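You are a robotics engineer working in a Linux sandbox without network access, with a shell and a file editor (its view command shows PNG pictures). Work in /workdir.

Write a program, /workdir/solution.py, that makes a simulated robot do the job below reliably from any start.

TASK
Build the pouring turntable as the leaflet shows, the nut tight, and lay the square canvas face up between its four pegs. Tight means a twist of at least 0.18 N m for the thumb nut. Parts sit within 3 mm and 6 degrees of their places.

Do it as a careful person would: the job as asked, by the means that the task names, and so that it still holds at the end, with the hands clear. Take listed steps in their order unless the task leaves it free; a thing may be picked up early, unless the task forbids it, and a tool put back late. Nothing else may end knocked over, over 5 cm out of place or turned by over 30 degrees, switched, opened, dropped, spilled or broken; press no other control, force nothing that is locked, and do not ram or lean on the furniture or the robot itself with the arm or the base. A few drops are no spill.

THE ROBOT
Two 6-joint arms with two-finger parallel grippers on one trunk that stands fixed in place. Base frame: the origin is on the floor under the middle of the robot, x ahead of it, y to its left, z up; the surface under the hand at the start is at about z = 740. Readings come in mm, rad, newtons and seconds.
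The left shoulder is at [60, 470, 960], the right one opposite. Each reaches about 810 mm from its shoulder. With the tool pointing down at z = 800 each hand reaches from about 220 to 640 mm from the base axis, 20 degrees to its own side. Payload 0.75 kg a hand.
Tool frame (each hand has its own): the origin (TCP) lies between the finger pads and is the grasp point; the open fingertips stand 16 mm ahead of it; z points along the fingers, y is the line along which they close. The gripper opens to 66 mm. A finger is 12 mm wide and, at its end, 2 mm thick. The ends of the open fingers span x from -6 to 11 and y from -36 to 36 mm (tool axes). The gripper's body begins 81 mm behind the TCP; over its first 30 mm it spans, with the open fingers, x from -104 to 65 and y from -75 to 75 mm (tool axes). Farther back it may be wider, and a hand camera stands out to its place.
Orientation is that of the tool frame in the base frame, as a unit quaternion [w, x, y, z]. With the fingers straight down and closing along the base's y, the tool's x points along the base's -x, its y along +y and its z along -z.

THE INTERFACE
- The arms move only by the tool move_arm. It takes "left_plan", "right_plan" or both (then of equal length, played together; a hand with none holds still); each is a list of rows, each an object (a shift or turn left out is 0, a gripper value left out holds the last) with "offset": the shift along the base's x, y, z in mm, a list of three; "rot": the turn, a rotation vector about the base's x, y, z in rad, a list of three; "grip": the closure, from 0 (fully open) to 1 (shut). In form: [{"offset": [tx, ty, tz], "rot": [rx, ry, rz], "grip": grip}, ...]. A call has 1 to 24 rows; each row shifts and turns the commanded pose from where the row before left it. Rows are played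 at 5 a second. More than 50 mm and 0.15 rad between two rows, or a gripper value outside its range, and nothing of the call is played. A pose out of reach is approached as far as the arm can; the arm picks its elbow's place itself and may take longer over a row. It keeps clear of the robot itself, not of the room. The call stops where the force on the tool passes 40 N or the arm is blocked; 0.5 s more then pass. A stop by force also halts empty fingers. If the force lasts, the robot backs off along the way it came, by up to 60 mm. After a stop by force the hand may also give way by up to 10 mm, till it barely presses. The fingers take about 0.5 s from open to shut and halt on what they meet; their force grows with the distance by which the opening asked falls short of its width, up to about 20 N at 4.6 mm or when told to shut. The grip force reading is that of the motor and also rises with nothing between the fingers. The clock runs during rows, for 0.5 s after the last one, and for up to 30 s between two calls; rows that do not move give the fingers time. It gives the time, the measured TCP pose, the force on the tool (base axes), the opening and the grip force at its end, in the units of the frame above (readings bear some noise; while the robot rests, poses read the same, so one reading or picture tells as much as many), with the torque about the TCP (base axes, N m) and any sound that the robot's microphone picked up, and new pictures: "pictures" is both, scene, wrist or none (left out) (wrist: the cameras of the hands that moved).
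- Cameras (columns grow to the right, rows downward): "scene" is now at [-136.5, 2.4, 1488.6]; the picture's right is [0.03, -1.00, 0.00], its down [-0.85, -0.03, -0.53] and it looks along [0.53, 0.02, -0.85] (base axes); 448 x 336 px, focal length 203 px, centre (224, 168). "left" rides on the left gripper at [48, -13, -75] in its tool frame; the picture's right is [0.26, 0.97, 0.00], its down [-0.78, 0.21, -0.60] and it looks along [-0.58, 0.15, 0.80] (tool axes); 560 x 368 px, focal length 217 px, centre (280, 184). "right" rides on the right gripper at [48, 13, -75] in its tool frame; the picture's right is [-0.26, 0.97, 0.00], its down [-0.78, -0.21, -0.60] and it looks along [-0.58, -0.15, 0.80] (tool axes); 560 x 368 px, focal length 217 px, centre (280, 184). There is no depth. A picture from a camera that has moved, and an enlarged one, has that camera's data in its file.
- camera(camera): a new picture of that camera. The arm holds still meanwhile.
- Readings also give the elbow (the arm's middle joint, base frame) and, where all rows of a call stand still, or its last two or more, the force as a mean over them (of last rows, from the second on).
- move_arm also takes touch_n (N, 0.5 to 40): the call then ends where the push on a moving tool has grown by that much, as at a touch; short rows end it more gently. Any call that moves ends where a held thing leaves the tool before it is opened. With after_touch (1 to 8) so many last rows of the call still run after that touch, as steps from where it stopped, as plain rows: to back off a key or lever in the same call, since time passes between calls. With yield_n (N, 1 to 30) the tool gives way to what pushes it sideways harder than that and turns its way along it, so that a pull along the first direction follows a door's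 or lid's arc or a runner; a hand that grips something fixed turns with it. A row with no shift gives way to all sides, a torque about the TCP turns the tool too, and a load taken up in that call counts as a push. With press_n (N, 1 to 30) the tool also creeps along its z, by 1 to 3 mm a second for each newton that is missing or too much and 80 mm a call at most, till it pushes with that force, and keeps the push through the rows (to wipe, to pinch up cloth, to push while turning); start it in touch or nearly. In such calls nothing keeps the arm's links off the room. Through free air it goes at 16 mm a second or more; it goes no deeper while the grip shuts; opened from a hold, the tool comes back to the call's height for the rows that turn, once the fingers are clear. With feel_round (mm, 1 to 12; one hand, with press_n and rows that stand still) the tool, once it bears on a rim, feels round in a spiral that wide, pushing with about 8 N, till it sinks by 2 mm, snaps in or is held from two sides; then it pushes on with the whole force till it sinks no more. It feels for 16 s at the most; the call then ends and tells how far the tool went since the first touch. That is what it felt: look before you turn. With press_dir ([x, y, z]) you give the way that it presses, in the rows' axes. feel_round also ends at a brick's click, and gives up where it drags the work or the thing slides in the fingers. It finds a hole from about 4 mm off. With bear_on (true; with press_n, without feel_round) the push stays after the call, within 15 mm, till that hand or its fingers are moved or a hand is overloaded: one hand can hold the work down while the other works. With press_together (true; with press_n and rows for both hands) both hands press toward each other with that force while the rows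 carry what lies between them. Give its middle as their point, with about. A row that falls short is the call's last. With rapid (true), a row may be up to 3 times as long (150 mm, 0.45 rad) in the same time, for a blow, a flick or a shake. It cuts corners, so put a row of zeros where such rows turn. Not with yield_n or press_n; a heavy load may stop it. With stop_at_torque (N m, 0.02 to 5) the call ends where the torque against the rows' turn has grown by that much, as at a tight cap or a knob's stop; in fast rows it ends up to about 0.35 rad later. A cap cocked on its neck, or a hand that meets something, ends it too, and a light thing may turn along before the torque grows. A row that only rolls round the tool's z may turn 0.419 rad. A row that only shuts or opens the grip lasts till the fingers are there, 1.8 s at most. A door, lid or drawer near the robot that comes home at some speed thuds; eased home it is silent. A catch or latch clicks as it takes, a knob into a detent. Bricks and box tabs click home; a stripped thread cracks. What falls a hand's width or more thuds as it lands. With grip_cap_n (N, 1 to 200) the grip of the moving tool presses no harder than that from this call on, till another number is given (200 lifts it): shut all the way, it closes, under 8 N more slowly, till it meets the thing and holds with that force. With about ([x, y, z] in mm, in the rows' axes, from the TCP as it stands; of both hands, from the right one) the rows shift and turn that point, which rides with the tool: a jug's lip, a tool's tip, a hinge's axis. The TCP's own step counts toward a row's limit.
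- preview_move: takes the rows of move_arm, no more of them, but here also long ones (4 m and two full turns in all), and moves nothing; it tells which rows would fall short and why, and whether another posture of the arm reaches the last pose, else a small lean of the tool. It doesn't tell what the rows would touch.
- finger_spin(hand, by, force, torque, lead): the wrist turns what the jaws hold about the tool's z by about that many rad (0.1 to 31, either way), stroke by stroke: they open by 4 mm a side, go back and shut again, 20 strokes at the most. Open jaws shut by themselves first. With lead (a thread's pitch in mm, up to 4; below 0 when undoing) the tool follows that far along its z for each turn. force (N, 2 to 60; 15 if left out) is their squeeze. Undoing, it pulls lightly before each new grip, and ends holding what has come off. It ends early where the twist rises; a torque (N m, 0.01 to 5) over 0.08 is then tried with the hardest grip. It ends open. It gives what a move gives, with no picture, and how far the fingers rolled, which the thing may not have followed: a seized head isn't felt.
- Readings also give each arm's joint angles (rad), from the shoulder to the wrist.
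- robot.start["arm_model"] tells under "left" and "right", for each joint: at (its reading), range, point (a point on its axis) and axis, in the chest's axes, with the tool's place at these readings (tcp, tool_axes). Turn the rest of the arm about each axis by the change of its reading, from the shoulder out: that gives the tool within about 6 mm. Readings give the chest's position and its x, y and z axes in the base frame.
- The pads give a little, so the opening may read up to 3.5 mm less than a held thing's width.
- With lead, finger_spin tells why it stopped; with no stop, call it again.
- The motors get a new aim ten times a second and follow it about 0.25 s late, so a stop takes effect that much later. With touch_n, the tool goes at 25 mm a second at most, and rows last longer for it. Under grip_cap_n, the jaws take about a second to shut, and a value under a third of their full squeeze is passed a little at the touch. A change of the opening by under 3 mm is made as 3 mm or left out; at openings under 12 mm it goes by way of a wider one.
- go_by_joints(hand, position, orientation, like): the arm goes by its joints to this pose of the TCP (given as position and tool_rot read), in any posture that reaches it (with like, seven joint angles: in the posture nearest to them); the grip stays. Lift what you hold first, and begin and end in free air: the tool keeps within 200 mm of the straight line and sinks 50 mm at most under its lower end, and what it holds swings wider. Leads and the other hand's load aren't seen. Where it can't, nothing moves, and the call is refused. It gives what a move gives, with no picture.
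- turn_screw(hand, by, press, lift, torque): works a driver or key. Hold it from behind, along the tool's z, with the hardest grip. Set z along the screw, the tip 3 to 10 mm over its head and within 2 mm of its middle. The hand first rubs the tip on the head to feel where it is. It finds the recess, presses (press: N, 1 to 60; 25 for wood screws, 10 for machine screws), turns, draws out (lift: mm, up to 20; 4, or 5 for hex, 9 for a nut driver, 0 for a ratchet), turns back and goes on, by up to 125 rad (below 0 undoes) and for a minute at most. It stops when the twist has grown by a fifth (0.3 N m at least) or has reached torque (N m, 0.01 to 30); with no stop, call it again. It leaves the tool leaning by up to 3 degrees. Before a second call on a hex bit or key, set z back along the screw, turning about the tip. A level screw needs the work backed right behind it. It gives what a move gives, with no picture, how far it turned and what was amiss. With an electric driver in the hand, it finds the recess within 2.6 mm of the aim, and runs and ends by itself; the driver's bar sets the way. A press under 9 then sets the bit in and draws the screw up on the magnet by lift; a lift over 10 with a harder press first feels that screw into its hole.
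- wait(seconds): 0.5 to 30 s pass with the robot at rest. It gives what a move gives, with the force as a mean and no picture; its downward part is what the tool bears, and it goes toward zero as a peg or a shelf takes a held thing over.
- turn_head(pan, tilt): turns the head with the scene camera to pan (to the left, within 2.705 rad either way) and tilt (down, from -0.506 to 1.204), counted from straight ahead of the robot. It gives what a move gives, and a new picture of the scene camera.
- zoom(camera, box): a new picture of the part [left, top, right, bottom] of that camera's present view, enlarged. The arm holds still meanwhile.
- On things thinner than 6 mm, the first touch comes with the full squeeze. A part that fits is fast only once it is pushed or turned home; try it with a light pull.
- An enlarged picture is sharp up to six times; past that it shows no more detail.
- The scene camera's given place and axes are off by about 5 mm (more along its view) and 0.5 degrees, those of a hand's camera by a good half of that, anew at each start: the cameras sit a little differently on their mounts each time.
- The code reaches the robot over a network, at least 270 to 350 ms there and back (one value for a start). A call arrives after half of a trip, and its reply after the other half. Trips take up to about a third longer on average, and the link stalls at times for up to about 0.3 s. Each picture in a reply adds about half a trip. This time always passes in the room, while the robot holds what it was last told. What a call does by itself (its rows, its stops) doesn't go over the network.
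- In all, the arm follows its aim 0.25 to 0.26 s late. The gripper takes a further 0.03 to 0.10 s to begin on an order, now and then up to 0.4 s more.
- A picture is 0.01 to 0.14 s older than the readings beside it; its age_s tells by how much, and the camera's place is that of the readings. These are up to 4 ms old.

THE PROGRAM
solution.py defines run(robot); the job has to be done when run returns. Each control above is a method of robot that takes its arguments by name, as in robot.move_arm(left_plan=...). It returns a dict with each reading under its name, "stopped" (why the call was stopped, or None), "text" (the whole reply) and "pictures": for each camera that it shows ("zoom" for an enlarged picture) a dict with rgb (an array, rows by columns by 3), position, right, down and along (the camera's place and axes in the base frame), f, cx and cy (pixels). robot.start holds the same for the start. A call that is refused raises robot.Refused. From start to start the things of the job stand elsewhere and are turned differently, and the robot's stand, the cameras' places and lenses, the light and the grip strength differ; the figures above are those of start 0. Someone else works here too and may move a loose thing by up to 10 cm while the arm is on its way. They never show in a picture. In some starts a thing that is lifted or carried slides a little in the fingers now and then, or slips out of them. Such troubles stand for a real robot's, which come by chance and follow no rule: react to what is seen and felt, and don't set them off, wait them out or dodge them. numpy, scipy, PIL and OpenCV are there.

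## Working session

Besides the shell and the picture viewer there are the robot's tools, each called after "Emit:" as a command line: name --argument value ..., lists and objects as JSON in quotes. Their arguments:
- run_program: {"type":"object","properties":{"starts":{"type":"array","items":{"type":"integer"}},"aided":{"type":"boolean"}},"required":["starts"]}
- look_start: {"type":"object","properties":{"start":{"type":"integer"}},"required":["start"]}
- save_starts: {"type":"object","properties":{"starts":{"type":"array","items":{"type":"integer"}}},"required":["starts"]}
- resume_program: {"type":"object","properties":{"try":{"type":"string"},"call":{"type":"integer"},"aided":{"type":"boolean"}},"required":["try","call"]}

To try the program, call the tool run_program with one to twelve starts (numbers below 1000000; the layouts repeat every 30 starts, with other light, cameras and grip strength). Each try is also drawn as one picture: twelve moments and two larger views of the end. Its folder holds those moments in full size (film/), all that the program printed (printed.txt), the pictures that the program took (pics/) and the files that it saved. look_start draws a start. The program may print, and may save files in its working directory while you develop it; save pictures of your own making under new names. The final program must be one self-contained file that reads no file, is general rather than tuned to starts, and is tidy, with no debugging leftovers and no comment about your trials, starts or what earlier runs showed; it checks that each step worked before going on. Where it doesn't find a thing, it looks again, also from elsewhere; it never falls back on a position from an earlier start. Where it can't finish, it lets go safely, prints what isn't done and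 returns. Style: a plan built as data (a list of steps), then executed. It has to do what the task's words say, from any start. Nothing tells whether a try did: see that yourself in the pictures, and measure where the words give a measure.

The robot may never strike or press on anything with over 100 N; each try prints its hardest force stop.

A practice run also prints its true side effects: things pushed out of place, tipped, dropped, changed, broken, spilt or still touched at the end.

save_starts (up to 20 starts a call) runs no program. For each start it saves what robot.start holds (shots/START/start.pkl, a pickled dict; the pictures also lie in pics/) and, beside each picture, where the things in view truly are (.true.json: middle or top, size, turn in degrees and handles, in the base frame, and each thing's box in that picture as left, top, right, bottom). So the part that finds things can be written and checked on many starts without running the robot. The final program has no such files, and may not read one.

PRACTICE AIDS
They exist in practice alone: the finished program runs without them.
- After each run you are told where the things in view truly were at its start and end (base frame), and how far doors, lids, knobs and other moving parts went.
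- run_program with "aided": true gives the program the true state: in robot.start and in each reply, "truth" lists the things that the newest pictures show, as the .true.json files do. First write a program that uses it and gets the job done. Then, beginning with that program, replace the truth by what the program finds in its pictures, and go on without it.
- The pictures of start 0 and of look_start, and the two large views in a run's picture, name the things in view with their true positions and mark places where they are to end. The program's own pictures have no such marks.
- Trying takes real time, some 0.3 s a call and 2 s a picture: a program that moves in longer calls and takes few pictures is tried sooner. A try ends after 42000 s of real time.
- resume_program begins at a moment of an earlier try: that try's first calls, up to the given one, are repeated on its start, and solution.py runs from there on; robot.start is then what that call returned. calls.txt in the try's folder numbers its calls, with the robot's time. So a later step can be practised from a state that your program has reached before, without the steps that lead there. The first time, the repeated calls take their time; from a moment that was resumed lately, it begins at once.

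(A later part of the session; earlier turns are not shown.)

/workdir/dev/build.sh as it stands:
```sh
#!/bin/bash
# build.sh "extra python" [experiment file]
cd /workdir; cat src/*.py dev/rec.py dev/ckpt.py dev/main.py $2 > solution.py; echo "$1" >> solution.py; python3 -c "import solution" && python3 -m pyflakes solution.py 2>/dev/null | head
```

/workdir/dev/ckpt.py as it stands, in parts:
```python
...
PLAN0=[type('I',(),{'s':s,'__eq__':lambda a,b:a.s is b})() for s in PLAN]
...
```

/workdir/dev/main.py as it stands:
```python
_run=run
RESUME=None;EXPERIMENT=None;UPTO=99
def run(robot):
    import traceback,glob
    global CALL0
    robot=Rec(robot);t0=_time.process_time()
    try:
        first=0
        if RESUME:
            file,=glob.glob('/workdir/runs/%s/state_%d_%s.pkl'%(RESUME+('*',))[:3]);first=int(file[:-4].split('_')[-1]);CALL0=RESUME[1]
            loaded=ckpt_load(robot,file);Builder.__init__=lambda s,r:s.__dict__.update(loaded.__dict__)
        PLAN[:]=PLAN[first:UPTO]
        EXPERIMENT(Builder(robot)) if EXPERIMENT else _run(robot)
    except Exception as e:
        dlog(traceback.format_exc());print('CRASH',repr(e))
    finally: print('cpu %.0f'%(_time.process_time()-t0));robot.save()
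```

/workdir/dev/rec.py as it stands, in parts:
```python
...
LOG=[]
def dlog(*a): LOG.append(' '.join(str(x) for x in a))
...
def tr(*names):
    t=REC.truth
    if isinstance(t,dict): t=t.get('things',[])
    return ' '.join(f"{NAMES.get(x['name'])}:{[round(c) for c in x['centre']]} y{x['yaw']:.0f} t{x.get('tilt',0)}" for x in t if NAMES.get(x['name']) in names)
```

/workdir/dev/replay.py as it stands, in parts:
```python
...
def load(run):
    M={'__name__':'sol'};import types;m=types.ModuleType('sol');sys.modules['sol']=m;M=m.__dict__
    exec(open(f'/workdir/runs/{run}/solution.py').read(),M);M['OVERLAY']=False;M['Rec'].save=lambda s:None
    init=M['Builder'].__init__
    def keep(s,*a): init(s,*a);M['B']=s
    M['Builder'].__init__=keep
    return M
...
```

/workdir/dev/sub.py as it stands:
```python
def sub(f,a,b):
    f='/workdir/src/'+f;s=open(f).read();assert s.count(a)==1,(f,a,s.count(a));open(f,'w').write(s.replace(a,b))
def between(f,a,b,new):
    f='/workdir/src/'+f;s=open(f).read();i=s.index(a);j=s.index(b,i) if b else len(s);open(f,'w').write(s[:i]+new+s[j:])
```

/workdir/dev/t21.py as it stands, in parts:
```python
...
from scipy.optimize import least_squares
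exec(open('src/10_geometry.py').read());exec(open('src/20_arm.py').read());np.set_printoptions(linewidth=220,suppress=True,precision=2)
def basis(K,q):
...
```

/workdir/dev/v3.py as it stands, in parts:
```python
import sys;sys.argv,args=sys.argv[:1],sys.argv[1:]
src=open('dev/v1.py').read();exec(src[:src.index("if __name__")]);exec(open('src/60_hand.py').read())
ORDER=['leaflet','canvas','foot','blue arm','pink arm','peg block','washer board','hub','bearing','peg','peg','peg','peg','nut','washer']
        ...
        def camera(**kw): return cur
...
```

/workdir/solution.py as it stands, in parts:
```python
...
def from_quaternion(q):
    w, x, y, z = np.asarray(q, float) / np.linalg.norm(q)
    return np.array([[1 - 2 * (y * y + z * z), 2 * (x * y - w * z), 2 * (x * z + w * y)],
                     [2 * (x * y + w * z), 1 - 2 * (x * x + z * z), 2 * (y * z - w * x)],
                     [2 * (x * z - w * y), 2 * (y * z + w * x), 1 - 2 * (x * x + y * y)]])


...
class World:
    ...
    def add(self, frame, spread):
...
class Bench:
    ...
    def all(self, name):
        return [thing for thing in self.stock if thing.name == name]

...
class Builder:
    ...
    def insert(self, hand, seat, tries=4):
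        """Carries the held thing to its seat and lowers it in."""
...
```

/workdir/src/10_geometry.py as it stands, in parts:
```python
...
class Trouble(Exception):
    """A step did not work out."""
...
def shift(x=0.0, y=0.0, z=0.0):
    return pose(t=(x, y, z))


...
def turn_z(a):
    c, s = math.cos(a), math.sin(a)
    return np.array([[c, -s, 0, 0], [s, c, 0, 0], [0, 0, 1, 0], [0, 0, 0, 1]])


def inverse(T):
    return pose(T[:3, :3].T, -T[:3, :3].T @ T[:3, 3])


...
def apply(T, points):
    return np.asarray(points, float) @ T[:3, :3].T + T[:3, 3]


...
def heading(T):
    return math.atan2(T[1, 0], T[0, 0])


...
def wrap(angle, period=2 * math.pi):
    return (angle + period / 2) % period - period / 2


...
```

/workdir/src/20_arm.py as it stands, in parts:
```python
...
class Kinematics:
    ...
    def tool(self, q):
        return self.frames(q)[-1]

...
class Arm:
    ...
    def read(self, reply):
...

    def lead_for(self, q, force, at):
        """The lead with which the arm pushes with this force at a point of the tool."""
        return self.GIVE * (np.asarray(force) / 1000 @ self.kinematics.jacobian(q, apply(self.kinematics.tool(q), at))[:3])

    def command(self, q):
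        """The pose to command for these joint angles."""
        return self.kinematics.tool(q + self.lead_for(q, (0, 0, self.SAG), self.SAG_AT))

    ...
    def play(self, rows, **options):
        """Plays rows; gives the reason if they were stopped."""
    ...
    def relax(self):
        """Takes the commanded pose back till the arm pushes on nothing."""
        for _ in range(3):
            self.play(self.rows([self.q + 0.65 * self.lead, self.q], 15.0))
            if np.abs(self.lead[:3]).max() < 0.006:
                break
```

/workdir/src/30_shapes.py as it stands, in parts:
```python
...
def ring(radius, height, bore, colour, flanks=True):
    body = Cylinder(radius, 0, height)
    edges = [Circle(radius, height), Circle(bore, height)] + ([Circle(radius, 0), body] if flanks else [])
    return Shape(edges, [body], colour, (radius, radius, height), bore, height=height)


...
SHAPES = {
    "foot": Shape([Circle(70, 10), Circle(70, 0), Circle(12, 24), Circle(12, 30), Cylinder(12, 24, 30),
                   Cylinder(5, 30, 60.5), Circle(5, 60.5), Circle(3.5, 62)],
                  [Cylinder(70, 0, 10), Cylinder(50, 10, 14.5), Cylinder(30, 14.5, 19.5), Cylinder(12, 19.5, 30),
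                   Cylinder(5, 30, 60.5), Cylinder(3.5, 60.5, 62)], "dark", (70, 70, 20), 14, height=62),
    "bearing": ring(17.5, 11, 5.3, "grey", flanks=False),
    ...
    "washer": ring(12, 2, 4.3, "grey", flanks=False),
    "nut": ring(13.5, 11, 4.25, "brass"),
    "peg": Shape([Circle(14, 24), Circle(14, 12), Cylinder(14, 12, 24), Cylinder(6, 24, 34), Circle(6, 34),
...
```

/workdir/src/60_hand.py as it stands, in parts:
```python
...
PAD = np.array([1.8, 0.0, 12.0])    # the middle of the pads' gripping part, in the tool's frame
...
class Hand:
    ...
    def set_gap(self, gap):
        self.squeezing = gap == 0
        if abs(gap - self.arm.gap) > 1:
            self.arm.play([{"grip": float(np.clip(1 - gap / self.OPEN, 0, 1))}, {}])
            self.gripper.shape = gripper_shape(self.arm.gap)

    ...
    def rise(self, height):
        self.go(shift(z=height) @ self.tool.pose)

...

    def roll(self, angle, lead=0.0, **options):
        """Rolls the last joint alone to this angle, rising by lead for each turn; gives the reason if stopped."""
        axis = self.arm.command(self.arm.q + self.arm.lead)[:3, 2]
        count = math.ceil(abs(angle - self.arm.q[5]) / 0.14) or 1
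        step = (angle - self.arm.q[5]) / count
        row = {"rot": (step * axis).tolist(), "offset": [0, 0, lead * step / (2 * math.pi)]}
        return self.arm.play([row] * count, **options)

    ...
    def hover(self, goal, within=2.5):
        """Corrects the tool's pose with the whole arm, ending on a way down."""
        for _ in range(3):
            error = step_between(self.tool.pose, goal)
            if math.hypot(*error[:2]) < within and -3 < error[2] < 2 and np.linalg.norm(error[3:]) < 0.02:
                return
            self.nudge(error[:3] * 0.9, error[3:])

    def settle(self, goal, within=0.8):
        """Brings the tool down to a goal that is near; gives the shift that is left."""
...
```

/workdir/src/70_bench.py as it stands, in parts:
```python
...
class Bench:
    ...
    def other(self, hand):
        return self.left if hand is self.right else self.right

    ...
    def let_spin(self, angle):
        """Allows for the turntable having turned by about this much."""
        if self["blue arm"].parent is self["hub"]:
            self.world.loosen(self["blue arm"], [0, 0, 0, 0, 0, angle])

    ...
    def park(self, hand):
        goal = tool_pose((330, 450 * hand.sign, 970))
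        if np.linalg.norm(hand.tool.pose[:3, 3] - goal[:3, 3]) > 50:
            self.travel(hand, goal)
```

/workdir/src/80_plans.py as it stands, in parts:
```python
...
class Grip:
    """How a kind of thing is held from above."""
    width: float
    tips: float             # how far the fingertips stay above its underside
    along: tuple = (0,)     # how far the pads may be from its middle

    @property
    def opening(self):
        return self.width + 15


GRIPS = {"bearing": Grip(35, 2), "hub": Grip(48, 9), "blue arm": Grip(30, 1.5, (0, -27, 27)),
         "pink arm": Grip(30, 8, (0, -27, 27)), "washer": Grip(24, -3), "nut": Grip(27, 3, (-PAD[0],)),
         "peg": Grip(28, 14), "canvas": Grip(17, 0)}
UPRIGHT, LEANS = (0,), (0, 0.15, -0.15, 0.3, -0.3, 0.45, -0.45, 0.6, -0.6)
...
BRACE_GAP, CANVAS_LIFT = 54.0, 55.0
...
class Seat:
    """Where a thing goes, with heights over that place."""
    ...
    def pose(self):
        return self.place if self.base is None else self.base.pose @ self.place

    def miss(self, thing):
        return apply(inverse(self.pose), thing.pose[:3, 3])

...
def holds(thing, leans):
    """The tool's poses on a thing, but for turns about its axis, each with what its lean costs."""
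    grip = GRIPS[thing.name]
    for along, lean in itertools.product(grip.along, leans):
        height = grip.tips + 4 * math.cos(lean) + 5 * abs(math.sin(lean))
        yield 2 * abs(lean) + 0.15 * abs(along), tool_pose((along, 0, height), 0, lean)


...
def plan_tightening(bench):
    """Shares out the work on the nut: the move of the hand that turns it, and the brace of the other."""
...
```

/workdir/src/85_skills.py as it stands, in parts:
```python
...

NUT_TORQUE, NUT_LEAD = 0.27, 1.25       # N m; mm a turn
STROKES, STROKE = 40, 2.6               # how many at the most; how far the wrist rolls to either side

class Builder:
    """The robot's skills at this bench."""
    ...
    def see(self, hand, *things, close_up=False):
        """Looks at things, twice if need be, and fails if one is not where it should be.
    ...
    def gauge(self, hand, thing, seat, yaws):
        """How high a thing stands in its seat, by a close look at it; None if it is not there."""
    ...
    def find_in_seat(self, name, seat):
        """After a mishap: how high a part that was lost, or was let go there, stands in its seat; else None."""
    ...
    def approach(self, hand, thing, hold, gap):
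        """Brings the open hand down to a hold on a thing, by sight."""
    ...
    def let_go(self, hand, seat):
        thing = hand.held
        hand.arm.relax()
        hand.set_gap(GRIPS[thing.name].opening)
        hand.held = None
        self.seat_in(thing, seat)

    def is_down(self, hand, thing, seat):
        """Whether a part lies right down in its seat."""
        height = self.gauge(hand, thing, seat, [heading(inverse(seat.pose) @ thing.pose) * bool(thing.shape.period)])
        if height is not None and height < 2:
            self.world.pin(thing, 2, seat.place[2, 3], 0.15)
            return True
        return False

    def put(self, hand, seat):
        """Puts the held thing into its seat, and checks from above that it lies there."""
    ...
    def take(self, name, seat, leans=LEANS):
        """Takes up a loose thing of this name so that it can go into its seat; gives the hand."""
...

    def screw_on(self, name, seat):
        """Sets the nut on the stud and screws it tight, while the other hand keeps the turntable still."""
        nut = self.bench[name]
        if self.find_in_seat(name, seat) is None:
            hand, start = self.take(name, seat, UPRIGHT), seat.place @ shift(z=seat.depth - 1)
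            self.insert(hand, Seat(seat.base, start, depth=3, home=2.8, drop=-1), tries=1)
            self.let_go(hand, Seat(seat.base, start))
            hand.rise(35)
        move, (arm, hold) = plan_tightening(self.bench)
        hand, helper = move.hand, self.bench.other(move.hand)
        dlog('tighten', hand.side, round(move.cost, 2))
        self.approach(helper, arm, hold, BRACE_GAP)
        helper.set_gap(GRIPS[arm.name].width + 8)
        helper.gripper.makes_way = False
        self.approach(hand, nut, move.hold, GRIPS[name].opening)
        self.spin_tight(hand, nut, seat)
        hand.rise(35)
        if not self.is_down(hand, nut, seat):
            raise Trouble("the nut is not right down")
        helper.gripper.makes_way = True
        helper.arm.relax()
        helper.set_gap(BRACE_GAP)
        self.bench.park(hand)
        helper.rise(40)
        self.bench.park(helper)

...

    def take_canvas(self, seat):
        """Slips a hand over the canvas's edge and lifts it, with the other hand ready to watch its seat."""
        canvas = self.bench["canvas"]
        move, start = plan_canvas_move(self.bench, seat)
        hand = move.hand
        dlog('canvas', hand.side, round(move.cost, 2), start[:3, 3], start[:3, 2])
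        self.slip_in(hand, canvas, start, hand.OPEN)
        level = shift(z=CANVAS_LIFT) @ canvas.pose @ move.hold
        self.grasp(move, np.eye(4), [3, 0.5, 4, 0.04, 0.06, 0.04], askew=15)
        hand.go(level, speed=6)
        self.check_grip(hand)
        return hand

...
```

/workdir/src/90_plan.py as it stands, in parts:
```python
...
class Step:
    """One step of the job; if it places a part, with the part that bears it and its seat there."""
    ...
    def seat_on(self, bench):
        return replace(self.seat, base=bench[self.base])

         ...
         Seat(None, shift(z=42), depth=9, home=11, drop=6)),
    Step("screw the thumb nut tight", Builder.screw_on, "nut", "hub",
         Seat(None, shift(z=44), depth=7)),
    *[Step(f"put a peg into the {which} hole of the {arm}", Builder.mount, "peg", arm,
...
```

```bash
cd /workdir && grep -E "stroke|   nut|tighten|STOPPED|TROUBLE" runs/038_start2/log.txt | cut -c1-220 | head -70; cat dev/mkckpt.py; ls runs/038_start2/*.pkl; sed -n 550,560p runs/038_start2/calls.txt | cut -c1-200
```

```text
#161 STOPPED stopped in row 1 (right hand): it sank and bears again, or is held from two sides; the commanded pose is now the measured one
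tighten left 0.04
   stroke 2.62 None T [0.03 0.06 0.09] F [ 0.3 -1.4  3.1] gap 24.2 tool [-0.37 -1.21 23.81]
   nut [-0.03 -0.21  7.01] hub:[294, 48, 806] y-53 t0 blue arm:[295, 47, 816] y20 t0 nut:[294, 48, 836] y172 t0 tool [-1.28 -3.49 25.62]
   stroke 5.17 None T [0.11 0.09 0.06] F [ 1.6 -5.5 -0.2] gap 26.0 tool [ 0.41 -2.2  26.56]
   nut [ 0.17 -0.19  6.64] hub:[294, 48, 806] y8 t0 blue arm:[294, 49, 816] y22 t0 nut:[294, 48, 836] y-127 t0 tool [ 1.64 -1.91 26.91]
   stroke 5.18 None T [-0.26 -0.16  0.07] F [-0.9 -0.5  0.3] gap 24.2 tool [ 0.9  -0.34 26.41]
   nut [-0.03 -0.13  6.83] hub:[294, 48, 806] y165 t0 blue arm:[294, 48, 816] y20 t0 nut:[294, 48, 836] y-53 t0 tool [-0.75  0.15 27.76]
   stroke 5.2 None T [-0.02 -0.05  0.07] F [ 0.9 -2.6  2. ] gap 26.0 tool [-0.35 -0.62 24.57]
   nut [-0.02 -0.12  6.32] hub:[294, 48, 806] y56 t0 blue arm:[294, 49, 816] y20 t0 nut:[294, 48, 835] y6 t0 tool [-0.23  0.51 24.42]
   stroke 5.19 None T [-0.2  -0.07  0.12] F [-2.4  1.9  0.4] gap 24.2 tool [-0.71 -0.55 24.75]
   nut [-0.01 -0.11  6.05] hub:[294, 48, 806] y164 t0 blue arm:[295, 49, 816] y19 t0 nut:[294, 48, 835] y81 t0 tool [ 0.16  0.07 23.42]
   stroke 5.16 None T [0.17 0.09 0.13] F [ 2.8 -7.5  5.9] gap 26.0 tool [ 0.86 -1.41 23.74]
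   nut [-0.1  -0.12  5.27] hub:[294, 48, 806] y137 t0 blue arm:[294, 49, 816] y21 t0 nut:[294, 48, 834] y143 t0 tool [ 1.72 -1.54 24.91]
   stroke 5.15 None T [-0.15 -0.08  0.09] F [ 2.1 -4.7 -4. ] gap 24.2 tool [ 1.86 -0.48 24.94]
   nut [ 0.12 -0.16  5.07] hub:[294, 48, 806] y-153 t0 blue arm:[295, 48, 816] y20 t0 nut:[294, 48, 834] y-143 t0 tool [ 0.65 -2.   24.51]
   stroke 5.18 None T [-0.06  0.    0.09] F [ 1.8 -5.6 -0.5] gap 25.5 tool [ 1.18 -1.59 27.25]
   nut [ 0.13 -0.41  4.54] hub:[294, 48, 806] y8 t0 blue arm:[294, 49, 816] y21 t0 nut:[294, 48, 834] y-89 t0 tool [ 3.14 -1.75 26.79]
   stroke 5.15 None T [-0.12  0.04  0.18] F [ 1.2 -4.1 -0.4] gap 24.2 tool [ 2.42  0.23 22.47]
   nut [ 0.02 -0.1   4.39] hub:[294, 48, 806] y-175 t0 blue arm:[294, 49, 816] y20 t0 nut:[294, 48, 834] y-7 t0 tool [ 0.73 -0.25 23.37]
   stroke 5.18 None T [0.   0.09 0.11] F [-0.1 -2.  -0.7] gap 26.0 tool [ 0.9   1.78 22.93]
   nut [ 0.23 -0.33  3.66] hub:[294, 48, 806] y-38 t0 blue arm:[294, 49, 816] y20 t0 nut:[294, 48, 833] y55 t0 tool [ 0.6  -0.28 22.85]
   stroke 5.18 None T [-0.28 -0.13  0.08] F [-3.7  4.  -0.7] gap 24.2 tool [ 1.18  0.8  22.8 ]
   nut [ 0.24 -0.32  3.4 ] hub:[294, 48, 806] y107 t0 blue arm:[294, 49, 816] y20 t0 nut:[294, 48, 833] y128 t0 tool [-0.72 -0.63 22.07]
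   stroke 5.18 None T [-0.05  0.06  0.15] F [-2.   1.6  0.7] gap 26.0 tool [ 1.97  0.16 22.26]
   nut [ 0.19 -0.35  3.4 ] hub:[294, 48, 806] y179 t0 blue arm:[294, 49, 816] y20 t0 nut:[294, 48, 833] y-170 t0 tool [ 1.47 -0.28 20.83]
   stroke 5.18 None T [0.17 0.14 0.08] F [ 2.8 -6.9  2.6] gap 24.2 tool [ 0.2  -0.79 21.22]
   nut [ 0.05 -0.24  3.61] hub:[294, 48, 806] y-87 t0 blue arm:[295, 49, 816] y20 t0 nut:[294, 48, 833] y-98 t0 tool [ 0.44 -4.73 24.18]
   stroke 5.15 None T [-0.2   0.08  0.16] F [ 1.8 -4.  -3. ] gap 26.0 tool [ 1.37  0.47 24.7 ]
   nut [ 0.16 -0.26  3.23] hub:[294, 48, 806] y110 t0 blue arm:[294, 49, 816] y22 t0 nut:[294, 48, 833] y-36 t0 tool [ 0.94  1.55 24.78]
   stroke 5.16 None T [-0.26 -0.11  0.08] F [ 0.8 -4.2 -3.1] gap 24.2 tool [ 1.9   0.68 24.78]
   nut [ 0.25 -0.22  2.95] hub:[294, 49, 806] y-80 t0 blue arm:[294, 50, 816] y23 t0 nut:[294, 49, 832] y39 t0 tool [ 1.78  0.28 22.23]
   stroke 5.19 None T [0.02 0.16 0.11] F [ 1.1 -1.9 -0.3] gap 26.0 tool [ 0.43  1.17 22.47]
   nut [ 0.22 -0.26  2.62] hub:[294, 49, 806] y29 t0 blue arm:[294, 50, 816] y20 t0 nut:[294, 49, 832] y101 t0 tool [-0.47  0.77 22.75]
   stroke 5.2 None T [-0.03  0.11  0.16] F [ 0.2 -1.5  1.9] gap 24.2 tool [ 1.02  0.62 21.26]
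   nut [ 0.15 -0.26  1.68] hub:[294, 49, 806] y-66 t0 blue arm:[294, 50, 816] y19 t0 nut:[294, 49, 831] y171 t0 tool [-0.38 -1.12 21.03]
   stroke 5.2 None T [-0.07  0.07  0.11] F [ 0.4 -1.4 -0.4] gap 25.7 tool [ 0.84  0.43 21.45]
   nut [ 0.1  -0.21  1.52] hub:[294, 49, 806] y79 t0 blue arm:[294, 50, 816] y20 t0 nut:[294, 49, 831] y-130 t0 tool [ 2.55 -1.43 21.28]
   stroke 5.16 None T [0.08 0.09 0.07] F [ 3.4 -8.6  2.3] gap 24.4 tool [ 0.69 -0.79 25.66]
   nut [ 0.08 -0.27  1.14] hub:[294, 49, 806] y-124 t0 blue arm:[295, 48, 816] y22 t0 nut:[294, 49, 831] y-52 t0 tool [-0.7  -2.28 26.13]
   stroke 5.17 None T [0.04 0.07 0.11] F [ 4.6 -9.3  0. ] gap 19.5 tool [ 7.73 -1.42 20.3 ]
   nut [-0.02  0.17  1.97] hub:[294, 49, 806] y-168 t0 blue arm:[295, 48, 816] y24 t0 nut:[294, 49, 830] y61 t0 tool [ 4.25  2.49 16.07]
#572 STOPPED stopped in row 8 (left hand): the held thing left the tool; the commanded pose is now the measured one
   stroke 1.08 stopped in row 8 (left hand): the held thing left the tool; the commanded pose is now the measured one T [0.13 0.01 0.02] F [ 1.2 -4.1  0.5] gap 0.0 tool [-16.56  -7.43  23.14]
   nut [-0.31  0.17  2.  ] hub:[293, 50, 807] y-171 t2 blue arm:[294, 49, 816] y21 t2 nut:[293, 50, 831] y35 t2 tool [-12.4   -9.62  23.03]
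#580 STOPPED stopped in row 10 (left hand): the held thing left the tool; the commanded pose is now the measured one
   stroke 1.36 stopped in row 10 (left hand): the held thing left the tool; the commanded pose is now the measured one T [-0.05  0.03 -0.06] F [-1.9  3.2  0.5] gap 0.0 tool [10.48 11.87 25.6 ]
!! TROUBLE the nut is not right down
!! TROUBLE no nut is to be found
!! TROUBLE no nut is to be found
!! TROUBLE the nut is not where it should be
!! TROUBLE the nut is not where it should be
!! TROUBLE the nut is not where it should be
exec(open('/workdir/dev/replay.py').read())
run=sys.argv[1];M=load(run);exec(open('/workdir/dev/ckpt.py').read(),M);M['CKPT_DIR']=f'/workdir/runs/{run}';play(M,run,int(sys.argv[2]))
runs/038_start2/log.pkl
runs/038_start2/state_0_0.pkl
runs/038_start2/state_112_3.pkl
runs/038_start2/state_134_4.pkl
runs/038_start2/state_168_5.pkl
runs/038_start2/state_204_6.pkl
runs/038_start2/state_237_7.pkl
runs/038_start2/state_24_1.pkl
runs/038_start2/state_555_7.pkl
runs/038_start2/state_595_7.pkl
runs/038_start2/state_640_7.pkl
runs/038_start2/state_672_7.pkl
runs/038_start2/state_70_2.pkl
runs/038_start2/state_713_7.pkl
runs/038_start2/state_729_7.pkl
550 1035.0 s move_arm
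551 1036.0 s move_arm
552 1037.5 s move_arm
553 1043.3 s move_arm
554 1046.8 s move_arm
555 1047.2 s zoom
556 1048.8 s move_arm
557 1050.4 s move_arm
558 1056.5 s move_arm
559 1060.9 s move_arm
560 1062.0 s move_arm
```

```bash
cd /workdir && python3 - <<'E'
exec(open('/workdir/dev/sub.py').read())
sub('30_shapes.py','ring(13.5, 11, 4.25, "brass")','ring(13.8, 11, 4.25, "brass", flanks=False)')
sub('80_plans.py','Grip(27, 3, (-PAD[0],))','Grip(27, 1, (-PAD[0],))')
E
cat > dev/e2.py <<'E'

def EXPERIMENT(B):
    b=B.bench;hand=b.left;nut=b['nut'];seat=PLAN0[7].s.seat_on(b)
    (_, hold), = holds(nut, UPRIGHT)
    def note(tag):
        B.robot.camera(camera='right');t=REC.truth;t=t.get('things',[]) if isinstance(t,dict) else t
        g=lambda n:next((x for x in t if x['name']==n),{'yaw':0,'centre':[0,0,0],'tilt':0})
        n,h,a=g('thumb nut'),g('turntable hub'),g('blue cross arm')
        dlog('  ',tag,'q5 %.0f'%math.degrees(hand.arm.q[5]),'Tz %.3f'%hand.arm.torque[2],'F',hand.arm.force,'gap',hand.arm.gap,'tool',apply(inverse(hand.tool.pose),seat.pose[:3,3]),'nut-hub %.1f'%wrap(n['yaw']-h['yaw'],360),'hub %.1f arm %.1f'%(h['yaw'],a['yaw']),n['centre'],n['tilt'])
    for stroke in range(3):
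        B.see(hand,nut,close_up=True)
        goal = pose(t=nut.pose[:3, 3]) @ turn_z(heading(hand.tool.pose @ inverse(hold))) @ hold
        hand.hover(goal, 1.5);hand.settle(goal, 0.6)
        note('start %s'%seat.miss(nut))
        hand.set_gap(0);note('shut')
        high=0
        while hand.arm.q[5]<STROKE-0.1:
            axis = hand.arm.command(hand.arm.q + hand.arm.lead)[:3, 2]
            step=0.08 if high else 0.14
            s=hand.arm.play([{'rot':(step*axis).tolist()}]*(1 if high else 3)+[{}]*2)
            note(str(s)[:30])
            if hand.arm.torque[2]>0.17: high+=1
            if s or hand.arm.torque[2]>0.45 or high>14 or hand.arm.gap<22: break
        hand.arm.relax();hand.set_gap(42);note('open')
        hand.roll(-STROKE if not high else max(-STROKE,hand.arm.q[5]-2.5))
E
dev/build.sh "RESUME=('038_start2',555)" dev/e2.py
```

```text
(no output)
```

Emit:
resume_program --try "038_start2" --call 555 --aided true

```text
start 2: the program ran to its end; ended at 1163 s after 100 calls; force stops 0; side effects: none; picture: runs/039_start2/film.png
truly, at the start (base frame, mm): spindle foot middle [515.0, 95.0, 771.0], turned -102.0 degrees; thrust bearing middle [390.0, 299.0, 745.0], turned 8.0 degrees; turntable hub middle [310.0, 244.0, 765.0], turned -131.0 degrees; blue cross arm middle [369.0, -142.0, 747.0], turned -90.0 degrees; pink cross arm middle [296.0, -191.0, 747.0], turned -92.0 degrees; steel washer middle [610.0, -69.0, 757.0], turned -101.0 degrees; canvas peg middle [456.0, -74.0, 763.0], turned -96.0 degrees; canvas peg middle [450.0, -129.0, 763.0], turned -96.0 degrees; canvas peg middle [444.0, -183.0, 763.0], turned -96.0 degrees; canvas peg middle [456.0, -376.0, 759.0], turned -152.0 degrees; square blank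 canvas middle [520.0, 285.0, 788.0], turned -96.0 degrees; thumb nut middle [599.0, -123.0, 753.0], turned -101.0 degrees; peg block middle [447.0, -156.0, 748.0], turned -96.0 degrees; canvas stand block middle [520.0, 285.0, 760.0], turned -96.0 degrees; washer board middle [604.0, -98.0, 748.0], turned -101.0 degrees
truly, at the end (base frame, mm): spindle foot middle [294.0, 49.0, 771.0], turned -101.0 degrees; thrust bearing middle [294.0, 49.0, 775.0], turned -30.0 degrees; turntable hub middle [294.0, 49.0, 806.0], turned -136.0 degrees; blue cross arm middle [295.0, 49.0, 816.0], turned 19.0 degrees; pink cross arm middle [295.0, 49.0, 816.0], turned 109.0 degrees; steel washer middle [295.0, 49.0, 824.0], turned -107.0 degrees; canvas peg middle [456.0, -74.0, 763.0], turned -96.0 degrees; canvas peg middle [450.0, -129.0, 763.0], turned -96.0 degrees; canvas peg middle [444.0, -183.0, 763.0], turned -96.0 degrees; square blank canvas middle [520.0, 285.0, 788.0], turned -96.0 degrees; thumb nut middle [294.0, 49.0, 830.0], turned 72.0 degrees; peg block middle [447.0, -156.0, 748.0], turned -96.0 degrees; washer board middle [604.0, -98.0, 748.0], turned -101.0 degrees; canvas stand block middle [520.0, 285.0, 760.0], turned -96.0 degrees; leaflet middle [765.0, -39.0, 873.0], turned -93.0 degrees
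cpu 1
```

```bash
cd /workdir && cut -c1-220 runs/039_start2/log.txt
```

```text
#1 pic1 left: blue arm! 0.32/2.0, *foot 0.69/0.9(1.5,1.9,0.1), *nut 0.77/1.0(2.3,1.4,0.4)
   start [ 0.06 -0.27  0.89] q5 -148 Tz 0.100 F [-1.2  1.7  1.1] gap 42.4 tool [-0.72  0.07 13.95] nut-hub 72.0 hub -124.0 arm 22.0 [294.0, 49.0, 831.0] 0
   shut q5 -148 Tz 0.070 F [-3.   3.9  1.9] gap 26.0 tool [-0.82 -0.44 13.84] nut-hub 72.0 hub -124.0 arm 22.0 [294.0, 48.0, 831.0] 1
   None q5 -124 Tz 0.060 F [ 0.2 -2.   2.7] gap 26.0 tool [-1.65 -0.54 13.82] nut-hub 51.0 hub -127.0 arm 19.0 [294.0, 48.0, 831.0] 1
   None q5 -99 Tz 0.150 F [-2.   2.2  0.5] gap 26.0 tool [-2.19 -0.68 13.75] nut-hub 27.0 hub -127.0 arm 19.0 [294.0, 49.0, 831.0] 1
   None q5 -76 Tz 0.120 F [ 1.5 -3.2  3.1] gap 26.0 tool [-2.74 -0.57 13.66] nut-hub 4.0 hub -128.0 arm 19.0 [294.0, 49.0, 831.0] 0
   None q5 -51 Tz 0.100 F [ 0.  -1.1  1.6] gap 26.0 tool [-3.39 -0.33 13.62] nut-hub -20.0 hub -128.0 arm 19.0 [294.0, 49.0, 830.0] 0
   None q5 -27 Tz 0.190 F [-0.5 -2.5  3. ] gap 26.0 tool [-3.69  0.28 13.51] nut-hub -44.0 hub -128.0 arm 19.0 [294.0, 49.0, 830.0] 0
   None q5 -23 Tz 0.150 F [ 0.5 -2.3  2.3] gap 26.0 tool [-3.8   0.44 13.52] nut-hub -48.0 hub -128.0 arm 19.0 [294.0, 49.0, 830.0] 0
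   None q5 -18 Tz 0.170 F [-0.3 -2.2  1.7] gap 26.0 tool [-3.85  0.53 13.51] nut-hub -53.0 hub -128.0 arm 19.0 [294.0, 49.0, 830.0] 1
   None q5 -14 Tz 0.200 F [ 0.7 -2.9  1.7] gap 26.0 tool [-4.03  0.63 13.5 ] nut-hub -56.0 hub -129.0 arm 19.0 [294.0, 49.0, 830.0] 1
   None q5 -9 Tz 0.210 F [ 1.1 -3.6  2.5] gap 26.0 tool [-4.    0.91 13.5 ] nut-hub -61.0 hub -129.0 arm 19.0 [294.0, 50.0, 830.0] 1
   None q5 -4 Tz 0.200 F [ 0.5 -2.2  2.1] gap 26.0 tool [-3.98  1.04 13.5 ] nut-hub -65.0 hub -129.0 arm 19.0 [294.0, 50.0, 830.0] 1
   None q5 0 Tz 0.210 F [ 1.  -4.4  2.7] gap 26.0 tool [-4.03  1.21 13.5 ] nut-hub -70.0 hub -129.0 arm 18.0 [294.0, 50.0, 830.0] 1
   None q5 5 Tz 0.230 F [-0.1 -2.6  2. ] gap 26.0 tool [-3.96  1.34 13.51] nut-hub -74.0 hub -130.0 arm 18.0 [294.0, 50.0, 830.0] 1
   None q5 9 Tz 0.240 F [ 0.6 -2.8  1. ] gap 26.0 tool [-3.97  1.56 13.49] nut-hub -78.0 hub -130.0 arm 18.0 [294.0, 50.0, 830.0] 1
   None q5 14 Tz 0.250 F [-1.6  0.3  1.9] gap 26.0 tool [-3.9   1.67 13.5 ] nut-hub -83.0 hub -130.0 arm 18.0 [294.0, 50.0, 830.0] 1
   None q5 18 Tz 0.280 F [-1.3 -0.4  1.1] gap 26.0 tool [-3.85  1.81 13.48] nut-hub -86.0 hub -131.0 arm 18.0 [294.0, 50.0, 830.0] 1
   None q5 23 Tz 0.260 F [-1.1 -0.6  2.7] gap 26.0 tool [-3.76  1.92 13.47] nut-hub -91.0 hub -131.0 arm 17.0 [294.0, 50.0, 830.0] 1
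   None q5 28 Tz 0.280 F [ 1.2 -3.4  3.7] gap 26.0 tool [-3.59  2.06 13.44] nut-hub -95.0 hub -131.0 arm 17.0 [294.0, 50.0, 830.0] 1
   None q5 33 Tz 0.290 F [-1.2 -0.6  2.8] gap 26.0 tool [-3.48  2.17 13.43] nut-hub -100.0 hub -131.0 arm 17.0 [294.0, 50.0, 830.0] 1
   None q5 37 Tz 0.280 F [-1.3  0.4  3.2] gap 26.0 tool [-3.19  2.09 13.64] nut-hub -104.0 hub -132.0 arm 17.0 [294.0, 50.0, 830.0] 1
   None q5 42 Tz 0.310 F [-2.   0.8  1.1] gap 26.0 tool [-3.07  2.25 13.72] nut-hub -109.0 hub -132.0 arm 17.0 [294.0, 50.0, 830.0] 1
   None q5 46 Tz 0.310 F [-2.1 -0.3  1.7] gap 26.0 tool [-2.98  2.28 13.73] nut-hub -114.0 hub -132.0 arm 17.0 [295.0, 50.0, 830.0] 1
   open q5 46 Tz -0.010 F [-1.9  2.9 -0.5] gap 42.1 tool [-3.02  2.5  13.92] nut-hub -114.0 hub -131.0 arm 18.0 [294.0, 49.0, 830.0] 0
#61 pic26 left: blue arm! 0.29/3.0, pink arm! 0.29/2.2, hub! 0.23/0.1, *foot! 0.00/0.0(1.5,2.3,0.0), *nut 0.70/2.3(2.3,2.0,1.1)
   start [ 0.06 -0.24  0.76] q5 -97 Tz -0.100 F [-1.5  1.6 -3.5] gap 42.1 tool [-0.55  0.32 18.1 ] nut-hub -114.0 hub -127.0 arm 26.0 [294.0, 49.0, 830.0] 0
   shut q5 -97 Tz -0.020 F [0.4 1.4 0.7] gap 26.0 tool [-0.77 -0.27 18.79] nut-hub -114.0 hub -127.0 arm 26.0 [294.0, 49.0, 831.0] 0
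   None q5 -74 Tz 0.090 F [ 1.4 -2.4  0.5] gap 24.4 tool [-3.88  0.57 19.43] nut-hub -114.0 hub -127.0 arm 26.0 [295.0, 49.0, 831.0] 2
   None q5 -49 Tz 0.320 F [-0.1  1.2  1.1] gap 24.2 tool [-4.85  1.36 19.52] nut-hub -120.0 hub -133.0 arm 19.0 [296.0, 49.0, 831.0] 3
   None q5 -45 Tz 0.290 F [-1.8  3.7 -0.6] gap 24.4 tool [-5.76  1.63 19.85] nut-hub -120.0 hub -133.0 arm 19.0 [296.0, 49.0, 831.0] 3
   None q5 -39 Tz 0.110 F [-3.6  3.7  0.7] gap 21.8 tool [-8.11  1.82 19.79] nut-hub -120.0 hub -131.0 arm 21.0 [296.0, 48.0, 831.0] 4
   open q5 -39 Tz 0.000 F [-1.  -0.3 -2.5] gap 41.6 tool [-7.38  4.76 20.32] nut-hub -120.0 hub -128.0 arm 24.0 [294.0, 49.0, 830.0] 0
#82 pic34 left: blue arm 0.34/3.6, pink arm! 0.29/4.0, *foot 0.67/0.7(1.0,4.1,0.3), *nut 0.75/1.1(1.7,4.0,1.3)
   start [ 0.07 -0.19  0.74] q5 -149 Tz -0.090 F [ 4.4 -6.9 -1.8] gap 41.6 tool [-0.12 -0.1  17.3 ] nut-hub -120.0 hub -128.0 arm 24.0 [294.0, 49.0, 830.0] 0
   shut q5 -150 Tz -0.060 F [ 5.4 -8.  -0.1] gap 24.2 tool [-0.07 -0.32 17.22] nut-hub -119.0 hub -129.0 arm 23.0 [294.0, 49.0, 830.0] 0
   None q5 -126 Tz 0.370 F [0.8 0.4 0.3] gap 24.2 tool [ 0.3  -0.15 17.31] nut-hub -137.0 hub -134.0 arm 18.0 [294.0, 49.0, 831.0] 0
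   None q5 -122 Tz 0.370 F [-2.5  2.2 -0.7] gap 24.2 tool [ 0.35 -0.06 17.39] nut-hub -140.0 hub -135.0 arm 17.0 [294.0, 49.0, 831.0] 0
   None q5 -117 Tz 0.450 F [ 0.4  0.5 -0.1] gap 24.2 tool [ 0.6   0.33 17.4 ] nut-hub -145.0 hub -135.0 arm 17.0 [294.0, 49.0, 831.0] 0
   None q5 -113 Tz 0.420 F [ 0.9 -0.6  0.1] gap 24.2 tool [ 0.62  0.31 17.47] nut-hub -149.0 hub -136.0 arm 19.0 [294.0, 49.0, 831.0] 0
   None q5 -108 Tz 0.500 F [-0.1  0.6  0.1] gap 24.2 tool [ 0.72  0.33 17.49] nut-hub -152.0 hub -137.0 arm 18.0 [294.0, 49.0, 831.0] 0
   open q5 -108 Tz 0.120 F [ 1.2 -0.7 -1.5] gap 42.4 tool [ 0.6   0.32 17.69] nut-hub -152.0 hub -136.0 arm 19.0 [294.0, 49.0, 830.0] 0
```

```bash
cd /workdir && cat > dev/t24.py <<'E'
import pickle,sys,numpy as np
sys.path.insert(0,'/workdir')
from solution import from_quaternion
for run in sys.argv[1:]:
    L=pickle.load(open(f'/workdir/runs/{run}/log.pkl','rb'));f=[];b=[];snd=set()
    for name,kw,r in L:
        if r.get('sound'): snd.add(str(r['sound']))
        if name!='move_arm': continue
        for s in('left','right'):
            p=kw.get(s+'_plan')
            if p and len(p)>8 and all(abs(abs(x.get('rot',[0,0,0])[2])-0.135)<0.01 and np.linalg.norm(x.get('offset',[0,0,0]))<0.1 for x in p):
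                t=np.array(r[s+'_torque'])@from_quaternion(r[s+'_tool_rot'])[:,2]
                (f if p[0]['rot'][2]<0 else b).append(t);side=s
    if f and b: print(run,side,'fwd %.3f sd %.3f max %.2f n%d'%(np.median(f),np.std(f),np.min(f),len(f)),'back %.3f sd %.3f'%(np.median(b),np.std(b)),snd)
print([k for k in L[5][2]])
E
python3 dev/t24.py 038_start0 038_start1 038_start2 038_start5 039_start2; python3 - <<'E'
import pickle
L=pickle.load(open('/workdir/runs/039_start2/log.pkl','rb'))
print(L[-6][2]['text'][:900])
E
```

```text
038_start0 left fwd -0.110 sd 0.074 max -0.45 n39 back 0.110 sd 0.030 set()
038_start1 left fwd -0.122 sd 0.068 max -0.18 n39 back 0.096 sd 0.050 set()
038_start2 left fwd -0.108 sd 0.045 max -0.22 n41 back 0.085 sd 0.027 set()
038_start5 left fwd -0.127 sd 0.068 max -0.26 n33 back 0.090 sd 0.037 set()
['stopped', 'text', 'clock', 'left_position', 'left_tool_rot', 'left_force', 'left_torque', 'left_finger_gap', 'left_grip_force', 'left_joint angles', 'left_elbow', 'right_position', 'right_tool_rot', 'right_force', 'right_torque', 'right_finger_gap', 'right_grip_force', 'right_joint angles', 'right_elbow', "left joints allow a turn about the tool's z of", 'chest position', 'chest axes', 'head pan, tilt', 'truth', 'pictures']
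clock: 1156.7
left_position: [292.0, 48.4, 845.3]
left_tool_rot: [-0.029, -0.428, 0.903, -0.02]
left_force: [-0.1, 0.6, 0.1]
left_mean force: [0.42, -1.05, -0.14]
left_torque: [-0.25, -0.02, 0.5]
left_finger_gap: 24.2
left_grip_force: 28.6
left_joint angles: [1.042, 0.553, 0.0, 1.499, 0.073, 1.054, 1.892]
left_elbow: [164.9, 290.1, 1184.1]
right_position: [309.4, -39.4, 806.7]
right_tool_rot: [-0.453, 0.433, 0.738, 0.252]
right_force: [-2.1, -0.5, 0.8]
right_mean force: [-1.96, -1.1, 0.9]
right_torque: [-0.01, 0.05, -0.06]
right_finger_gap: 39.0
right_grip_force: 1.6
right_joint angles: [0.686, 0.771, 0.0, 1.698, 1.367, 1.108, 0.782]
right_elbow: [255.1, -309.9, 1134.0]
left joints allow a turn about the tool's z of: [4.887, -1.047]
chest position: [0.1, -0.2, 960.1]
chest axes: [[1.0, 0.0, 0.0], [0.0, 1.0, 0.0001], [0.0, -0.0001, 1.0]]
head pan, tilt: [0.002, 1.002]
```

```bash
cd /workdir && python3 - <<'E'
exec(open('/workdir/dev/sub.py').read())
sub('80_plans.py','Grip(27, 1, (-PAD[0],))','Grip(27, 1)')
sub('20_arm.py','''    def lead_for(''','''    @property
    def twist(self):
        """The torque with which the last joint turns the tool clockwise, with that joint's friction."""
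        return -self.torque @ self.kinematics.tool(self.q)[:3, 2]

    def lead_for(''')
sub('60_hand.py','''    def roll(self, angle, lead=0.0, **options):
        """Rolls the last joint alone to this angle, rising by lead for each turn; gives the reason if stopped."""''','''    def roll(self, angle, lead=0.0):
        """Rolls the last joint alone to this angle, rising by lead for each turn; gives the reason if stopped."""''')
sub('60_hand.py','return self.arm.play([row] * count, **options)','return self.arm.play([row] * count)')
sub('85_skills.py','''NUT_TORQUE, NUT_LEAD = 0.27, 1.25       # N m; mm a turn
STROKES, STROKE = 40, 2.6               # how many at the most; how far the wrist rolls to either side''','''NUT_TORQUE, NUT_LEAD = 0.27, 1.25       # N m; mm a turn
STROKES, STROKE = 40, 2.75              # how many at the most; how far the wrist rolls to either side''')
between('85_skills.py','    def screw_on(','    def take_canvas(','''    def set_on_stud(self, name, seat):
        """Sets the nut on the tip of the stud, where its thread takes."""
        if self.find_in_seat(name, seat) is not None:
            return
        hand, start = self.take(name, seat, UPRIGHT), seat.place @ shift(z=seat.depth - 1)
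        self.insert(hand, Seat(seat.base, start, depth=3, home=2.8, drop=-1), tries=1)
        self.let_go(hand, Seat(seat.base, start))
        hand.rise(35)
        if self.gauge(hand, self.bench[name], seat, [0]) is None:
            raise Trouble(f"the {name} does not stay on the stud")

    def tighten(self, name, seat):
        """Screws the nut tight with one hand, while the other keeps the turntable still."""
        nut = self.bench[name]
        move, (arm, hold) = plan_tightening(self.bench)
        hand, helper = move.hand, self.bench.other(move.hand)
        dlog('tighten', hand.side, round(move.cost, 2))
        self.approach(helper, arm, hold, BRACE_GAP)
        helper.set_gap(GRIPS[arm.name].width + 8)
        helper.gripper.makes_way = False
        self.approach(hand, nut, move.hold, GRIPS[name].opening)
        twist = self.spin_tight(hand, nut, seat)
        hand.rise(35)
        if not self.is_down(hand, nut, seat):
            raise Trouble("the nut is not right down")
        print(f"The nut is tight at {twist:.2f} N m.")
        helper.gripper.makes_way = True
        helper.arm.relax()
        helper.set_gap(BRACE_GAP)
        self.bench.park(hand)
        helper.rise(40)
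        self.bench.park(helper)

    def spin_tight(self, hand, nut, seat):
        """Turns the nut stroke by stroke till it takes the full twist; gives that twist."""
        (_, hold), = holds(nut, UPRIGHT)
        frictions = []
        for _ in range(STROKES):
            hand.roll(-STROKE)
            frictions.append(abs(hand.arm.twist))
            self.see(hand, nut, close_up=True)
            dlog('   nut', seat.miss(nut), tr('nut', 'hub', 'blue arm'), 'tool', seat.miss(hand.tool), 'friction %.2f' % frictions[-1])
            goal = pose(t=nut.pose[:3, 3]) @ turn_z(heading(hand.tool.pose @ inverse(hold))) @ hold
            hand.hover(goal, 1.5)
            hand.settle(goal, 0.6)
            height = seat.miss(nut)[2]
            twist = self.stroke(hand, 2 * STROKE if height > 3 else 0.42, np.median(frictions))
            hand.arm.relax()
            hand.set_gap(GRIPS["nut"].opening)
            self.world.put(nut, seat.base, seat.place @ shift(z=max(0, height - 0.4)), [0.2, 0.2, 1, 0.005, 0.005, 0])
            self.bench.let_spin(0.05)
            if twist >= NUT_TORQUE:
                return twist
        raise Trouble("the nut does not get tight")

    @staticmethod
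    def stroke(hand, part, friction):
        """Grips the nut and turns it, part by part, while it stays firm in the fingers and is not tight.

        Gives the lesser of the last two twists that the wrist bore beyond its own friction.
        """
        hand.set_gap(0)
        gap, twists = hand.arm.gap, [0, 0]
        if gap < GRIPS["nut"].width - 5:
            raise Trouble("the nut is not between the fingers")
        dlog('   stroke', gap, end := '')
        while hand.arm.q[5] < STROKE - 0.1 and min(twists[-2:]) < NUT_TORQUE:
            stopped = hand.roll(min(STROKE, hand.arm.q[5] + (0.15 if twists[-1] >= NUT_TORQUE else part)), -NUT_LEAD)
            LOG[-1] += f' | {hand.arm.twist - friction:.2f} g{hand.arm.gap} F{hand.arm.force[2]:.0f}'
            if stopped or abs(hand.arm.gap - gap) > 2.5:
                return 0
            twists.append(hand.arm.twist - friction)
        return min(twists[-2:])

''')
sub('90_plan.py','''    Step("screw the thumb nut tight", Builder.screw_on, "nut", "hub",
         Seat(None, shift(z=44), depth=7)),''','''    Step("set the thumb nut on the stud", Builder.set_on_stud, "nut", "hub", Seat(None, shift(z=44), depth=7)),
    Step("screw the thumb nut tight", Builder.tighten, "nut", "hub", Seat(None, shift(z=44), depth=7)),''')
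E
cat > dev/e3.py <<'E'

def EXPERIMENT(B):
    b=B.bench;hand=b.left;nut=b['nut'];seat=PLAN0[7].s.seat_on(b)
    global NUT_TORQUE
    nut.shape=SHAPES['nut']
    for NUT_TORQUE in (0.27,0.27,0.45,0.6,0.8):
        dlog('TARGET',NUT_TORQUE)
        global STROKES;STROKES=3
        try: dlog('GOT',B.spin_tight(hand,nut,seat))
        except Trouble as t: dlog(t)
        B.robot.camera(camera='right');dlog(tr('nut','hub'))
    dlog([r['sound'] for _,_,r in REC.log if r.get('sound')],[l for _,_,r in REC.log for l in r['text'].split('\n') if 'crack' in l or 'sound' in l])
E
dev/build.sh "RESUME=('038_start2',555)" dev/e3.py
```

```text
(no output)
```

Emit:
resume_program --try "038_start2" --call 555 --aided true

```text
start 2: the program ran to its end; ended at 1137 s after 69 calls; force stops 0; side effects: none; picture: runs/040_start2/film.png
truly, at the start (base frame, mm): spindle foot middle [515.0, 95.0, 771.0], turned -102.0 degrees; thrust bearing middle [390.0, 299.0, 745.0], turned 8.0 degrees; turntable hub middle [310.0, 244.0, 765.0], turned -131.0 degrees; blue cross arm middle [369.0, -142.0, 747.0], turned -90.0 degrees; pink cross arm middle [296.0, -191.0, 747.0], turned -92.0 degrees; steel washer middle [610.0, -69.0, 757.0], turned -101.0 degrees; canvas peg middle [456.0, -74.0, 763.0], turned -96.0 degrees; canvas peg middle [450.0, -129.0, 763.0], turned -96.0 degrees; canvas peg middle [444.0, -183.0, 763.0], turned -96.0 degrees; canvas peg middle [456.0, -376.0, 759.0], turned -152.0 degrees; square blank canvas middle [520.0, 285.0, 788.0], turned -96.0 degrees; thumb nut middle [599.0, -123.0, 753.0], turned -101.0 degrees; peg block middle [447.0, -156.0, 748.0], turned -96.0 degrees; canvas stand block middle [520.0, 285.0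, 760.0], turned -96.0 degrees; washer board middle [604.0, -98.0, 748.0], turned -101.0 degrees
truly, at the end (base frame, mm): spindle foot middle [294.0, 35.0, 771.0], turned -97.0 degrees; turntable hub middle [294.0, 35.0, 806.0], turned -153.0 degrees; blue cross arm middle [295.0, 35.0, 816.0], turned 22.0 degrees; pink cross arm middle [295.0, 35.0, 816.0], turned 113.0 degrees; steel washer middle [294.0, 35.0, 824.0], turned -98.0 degrees; square blank canvas middle [520.0, 285.0, 788.0], turned -96.0 degrees; thumb nut middle [294.0, 35.0, 830.0], turned 47.0 degrees; peg block middle [447.0, -156.0, 748.0], turned -96.0 degrees; washer board middle [604.0, -98.0, 748.0], turned -101.0 degrees; canvas stand block middle [520.0, 285.0, 760.0], turned -96.0 degrees; leaflet middle [765.0, -39.0, 873.0], turned -93.0 degrees
cpu 3
```

```bash
cd /workdir && cut -c1-330 runs/040_start2/log.txt
```

```text
TARGET 0.27
#2 pic1 left: blue arm 0.73/4.4, *foot 0.67/0.4(1.4,3.0,-0.0), *nut 0.73/1.4(2.3,2.6,0.3)
   nut [ 0.06 -0.22  0.98] hub:[294, 49, 806] y-124 t0 blue arm:[295, 48, 816] y22 t0 nut:[294, 49, 831] y-52 t0 tool [-0.67 -1.34 26.43] friction 0.12
   stroke 25.5  | -0.04 g24.4 F4 | -0.00 g24.2 F2 | 0.06 g24.2 F-1 | 0.04 g24.2 F0 | 0.07 g24.2 F0 | 0.05 g24.2 F1 | 0.10 g24.2 F2 | 0.16 g24.2 F3 | 0.28 g24.2 F3 | 0.25 g24.2 F3 | 0.36 g24.2 F4 | 0.36 g24.4 F2
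GOT 0.3619296467503131
hub:[294, 49, 806] y-156 t0 nut:[294, 49, 830] y44 t0
TARGET 0.27
#24 pic3 left: blue arm! 0.25/1.3, *foot 0.67/0.7(1.4,2.8,0.0), *nut 0.54/0.9(2.4,3.2,0.1)
   nut [ 0.07 -0.11 -0.29] hub:[294, 48, 807] y-148 t1 blue arm:[295, 48, 816] y30 t1 nut:[294, 48, 830] y53 t1 tool [-7.15  8.97 13.62] friction 0.54
   stroke 26.0  | -0.32 g24.2 F3 | -0.45 g0.0 F0
#35 STOPPED stopped in row 1 (left hand): the held thing left the tool; the commanded pose is now the measured one
#38 pic4 left: blue arm! 0.26/2.5, *foot 0.43/2.2(1.7,5.4,0.1), *nut! 0.25/1.0(1.5,6.9,-0.9)
#39 pic5 left: blue arm! 0.25/1.6, *foot 0.63/1.0(1.7,5.3,0.1), *nut! 0.29/1.9(1.5,6.9,-0.9)
the nut is not where it should be
hub:[295, 45, 807] y-151 t4 nut:[296, 44, 831] y48 t4
TARGET 0.45
#42 pic7 left: blue arm! 0.22/3.1, *foot 0.63/1.3(1.8,5.2,0.1), *nut 0.35/3.9(0.8,5.9,-1.7)
   nut [-0.13 -0.35 -1.11] hub:[295, 45, 807] y-150 t4 blue arm:[296, 44, 817] y27 t4 nut:[296, 44, 831] y49 t4 tool [12.35 20.6  14.95] friction 0.43
   stroke 22.6 
#55 STOPPED stopped in row 3 (left hand): the held thing left the tool; the commanded pose is now the measured one | -0.44 g0.0 F-0
#59 pic8 left: pink arm! 0.15/0.9, blue arm! 0.13/0.5, hub! 0.24/0.5, *foot! 0.15/0.8(1.8,16.2,0.1), *nut! 0.24/2.0(2.9,15.2,0.4)
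#60 pic9 left: pink arm! 0.15/1.1, blue arm! 0.16/0.8, *foot! 0.21/0.5(1.8,16.2,0.1), *nut! 0.23/0.4(2.9,15.2,0.4)
the nut is not where it should be
hub:[294, 35, 806] y-153 t0 nut:[294, 35, 830] y47 t0
TARGET 0.6
#63 pic11 left: pink arm! 0.13/0.4, blue arm! 0.12/1.1, *foot! 0.13/0.3(1.9,16.3,0.1), *nut! 0.20/1.9(3.0,15.5,0.4)
#64 pic12 left: pink arm! 0.17/1.8, blue arm! 0.15/1.1, *foot! 0.20/0.2(1.9,16.3,0.1), *nut! 0.24/0.3(3.0,15.5,0.4)
the nut is not where it should be
hub:[294, 35, 806] y-153 t0 nut:[294, 35, 830] y47 t0
TARGET 0.8
#67 pic14 left: pink arm! 0.14/1.1, blue arm! 0.11/1.8, *foot! 0.12/0.5(1.9,16.3,0.1), *nut! 0.20/1.7(3.0,15.6,0.3)
#68 pic15 left: pink arm! 0.15/1.7, blue arm! 0.16/0.9, *foot! 0.14/0.2(1.9,16.3,0.1), *nut! 0.24/0.8(3.0,15.6,0.3)
the nut is not where it should be
hub:[294, 35, 806] y-153 t0 nut:[294, 35, 830] y47 t0
[] []
```

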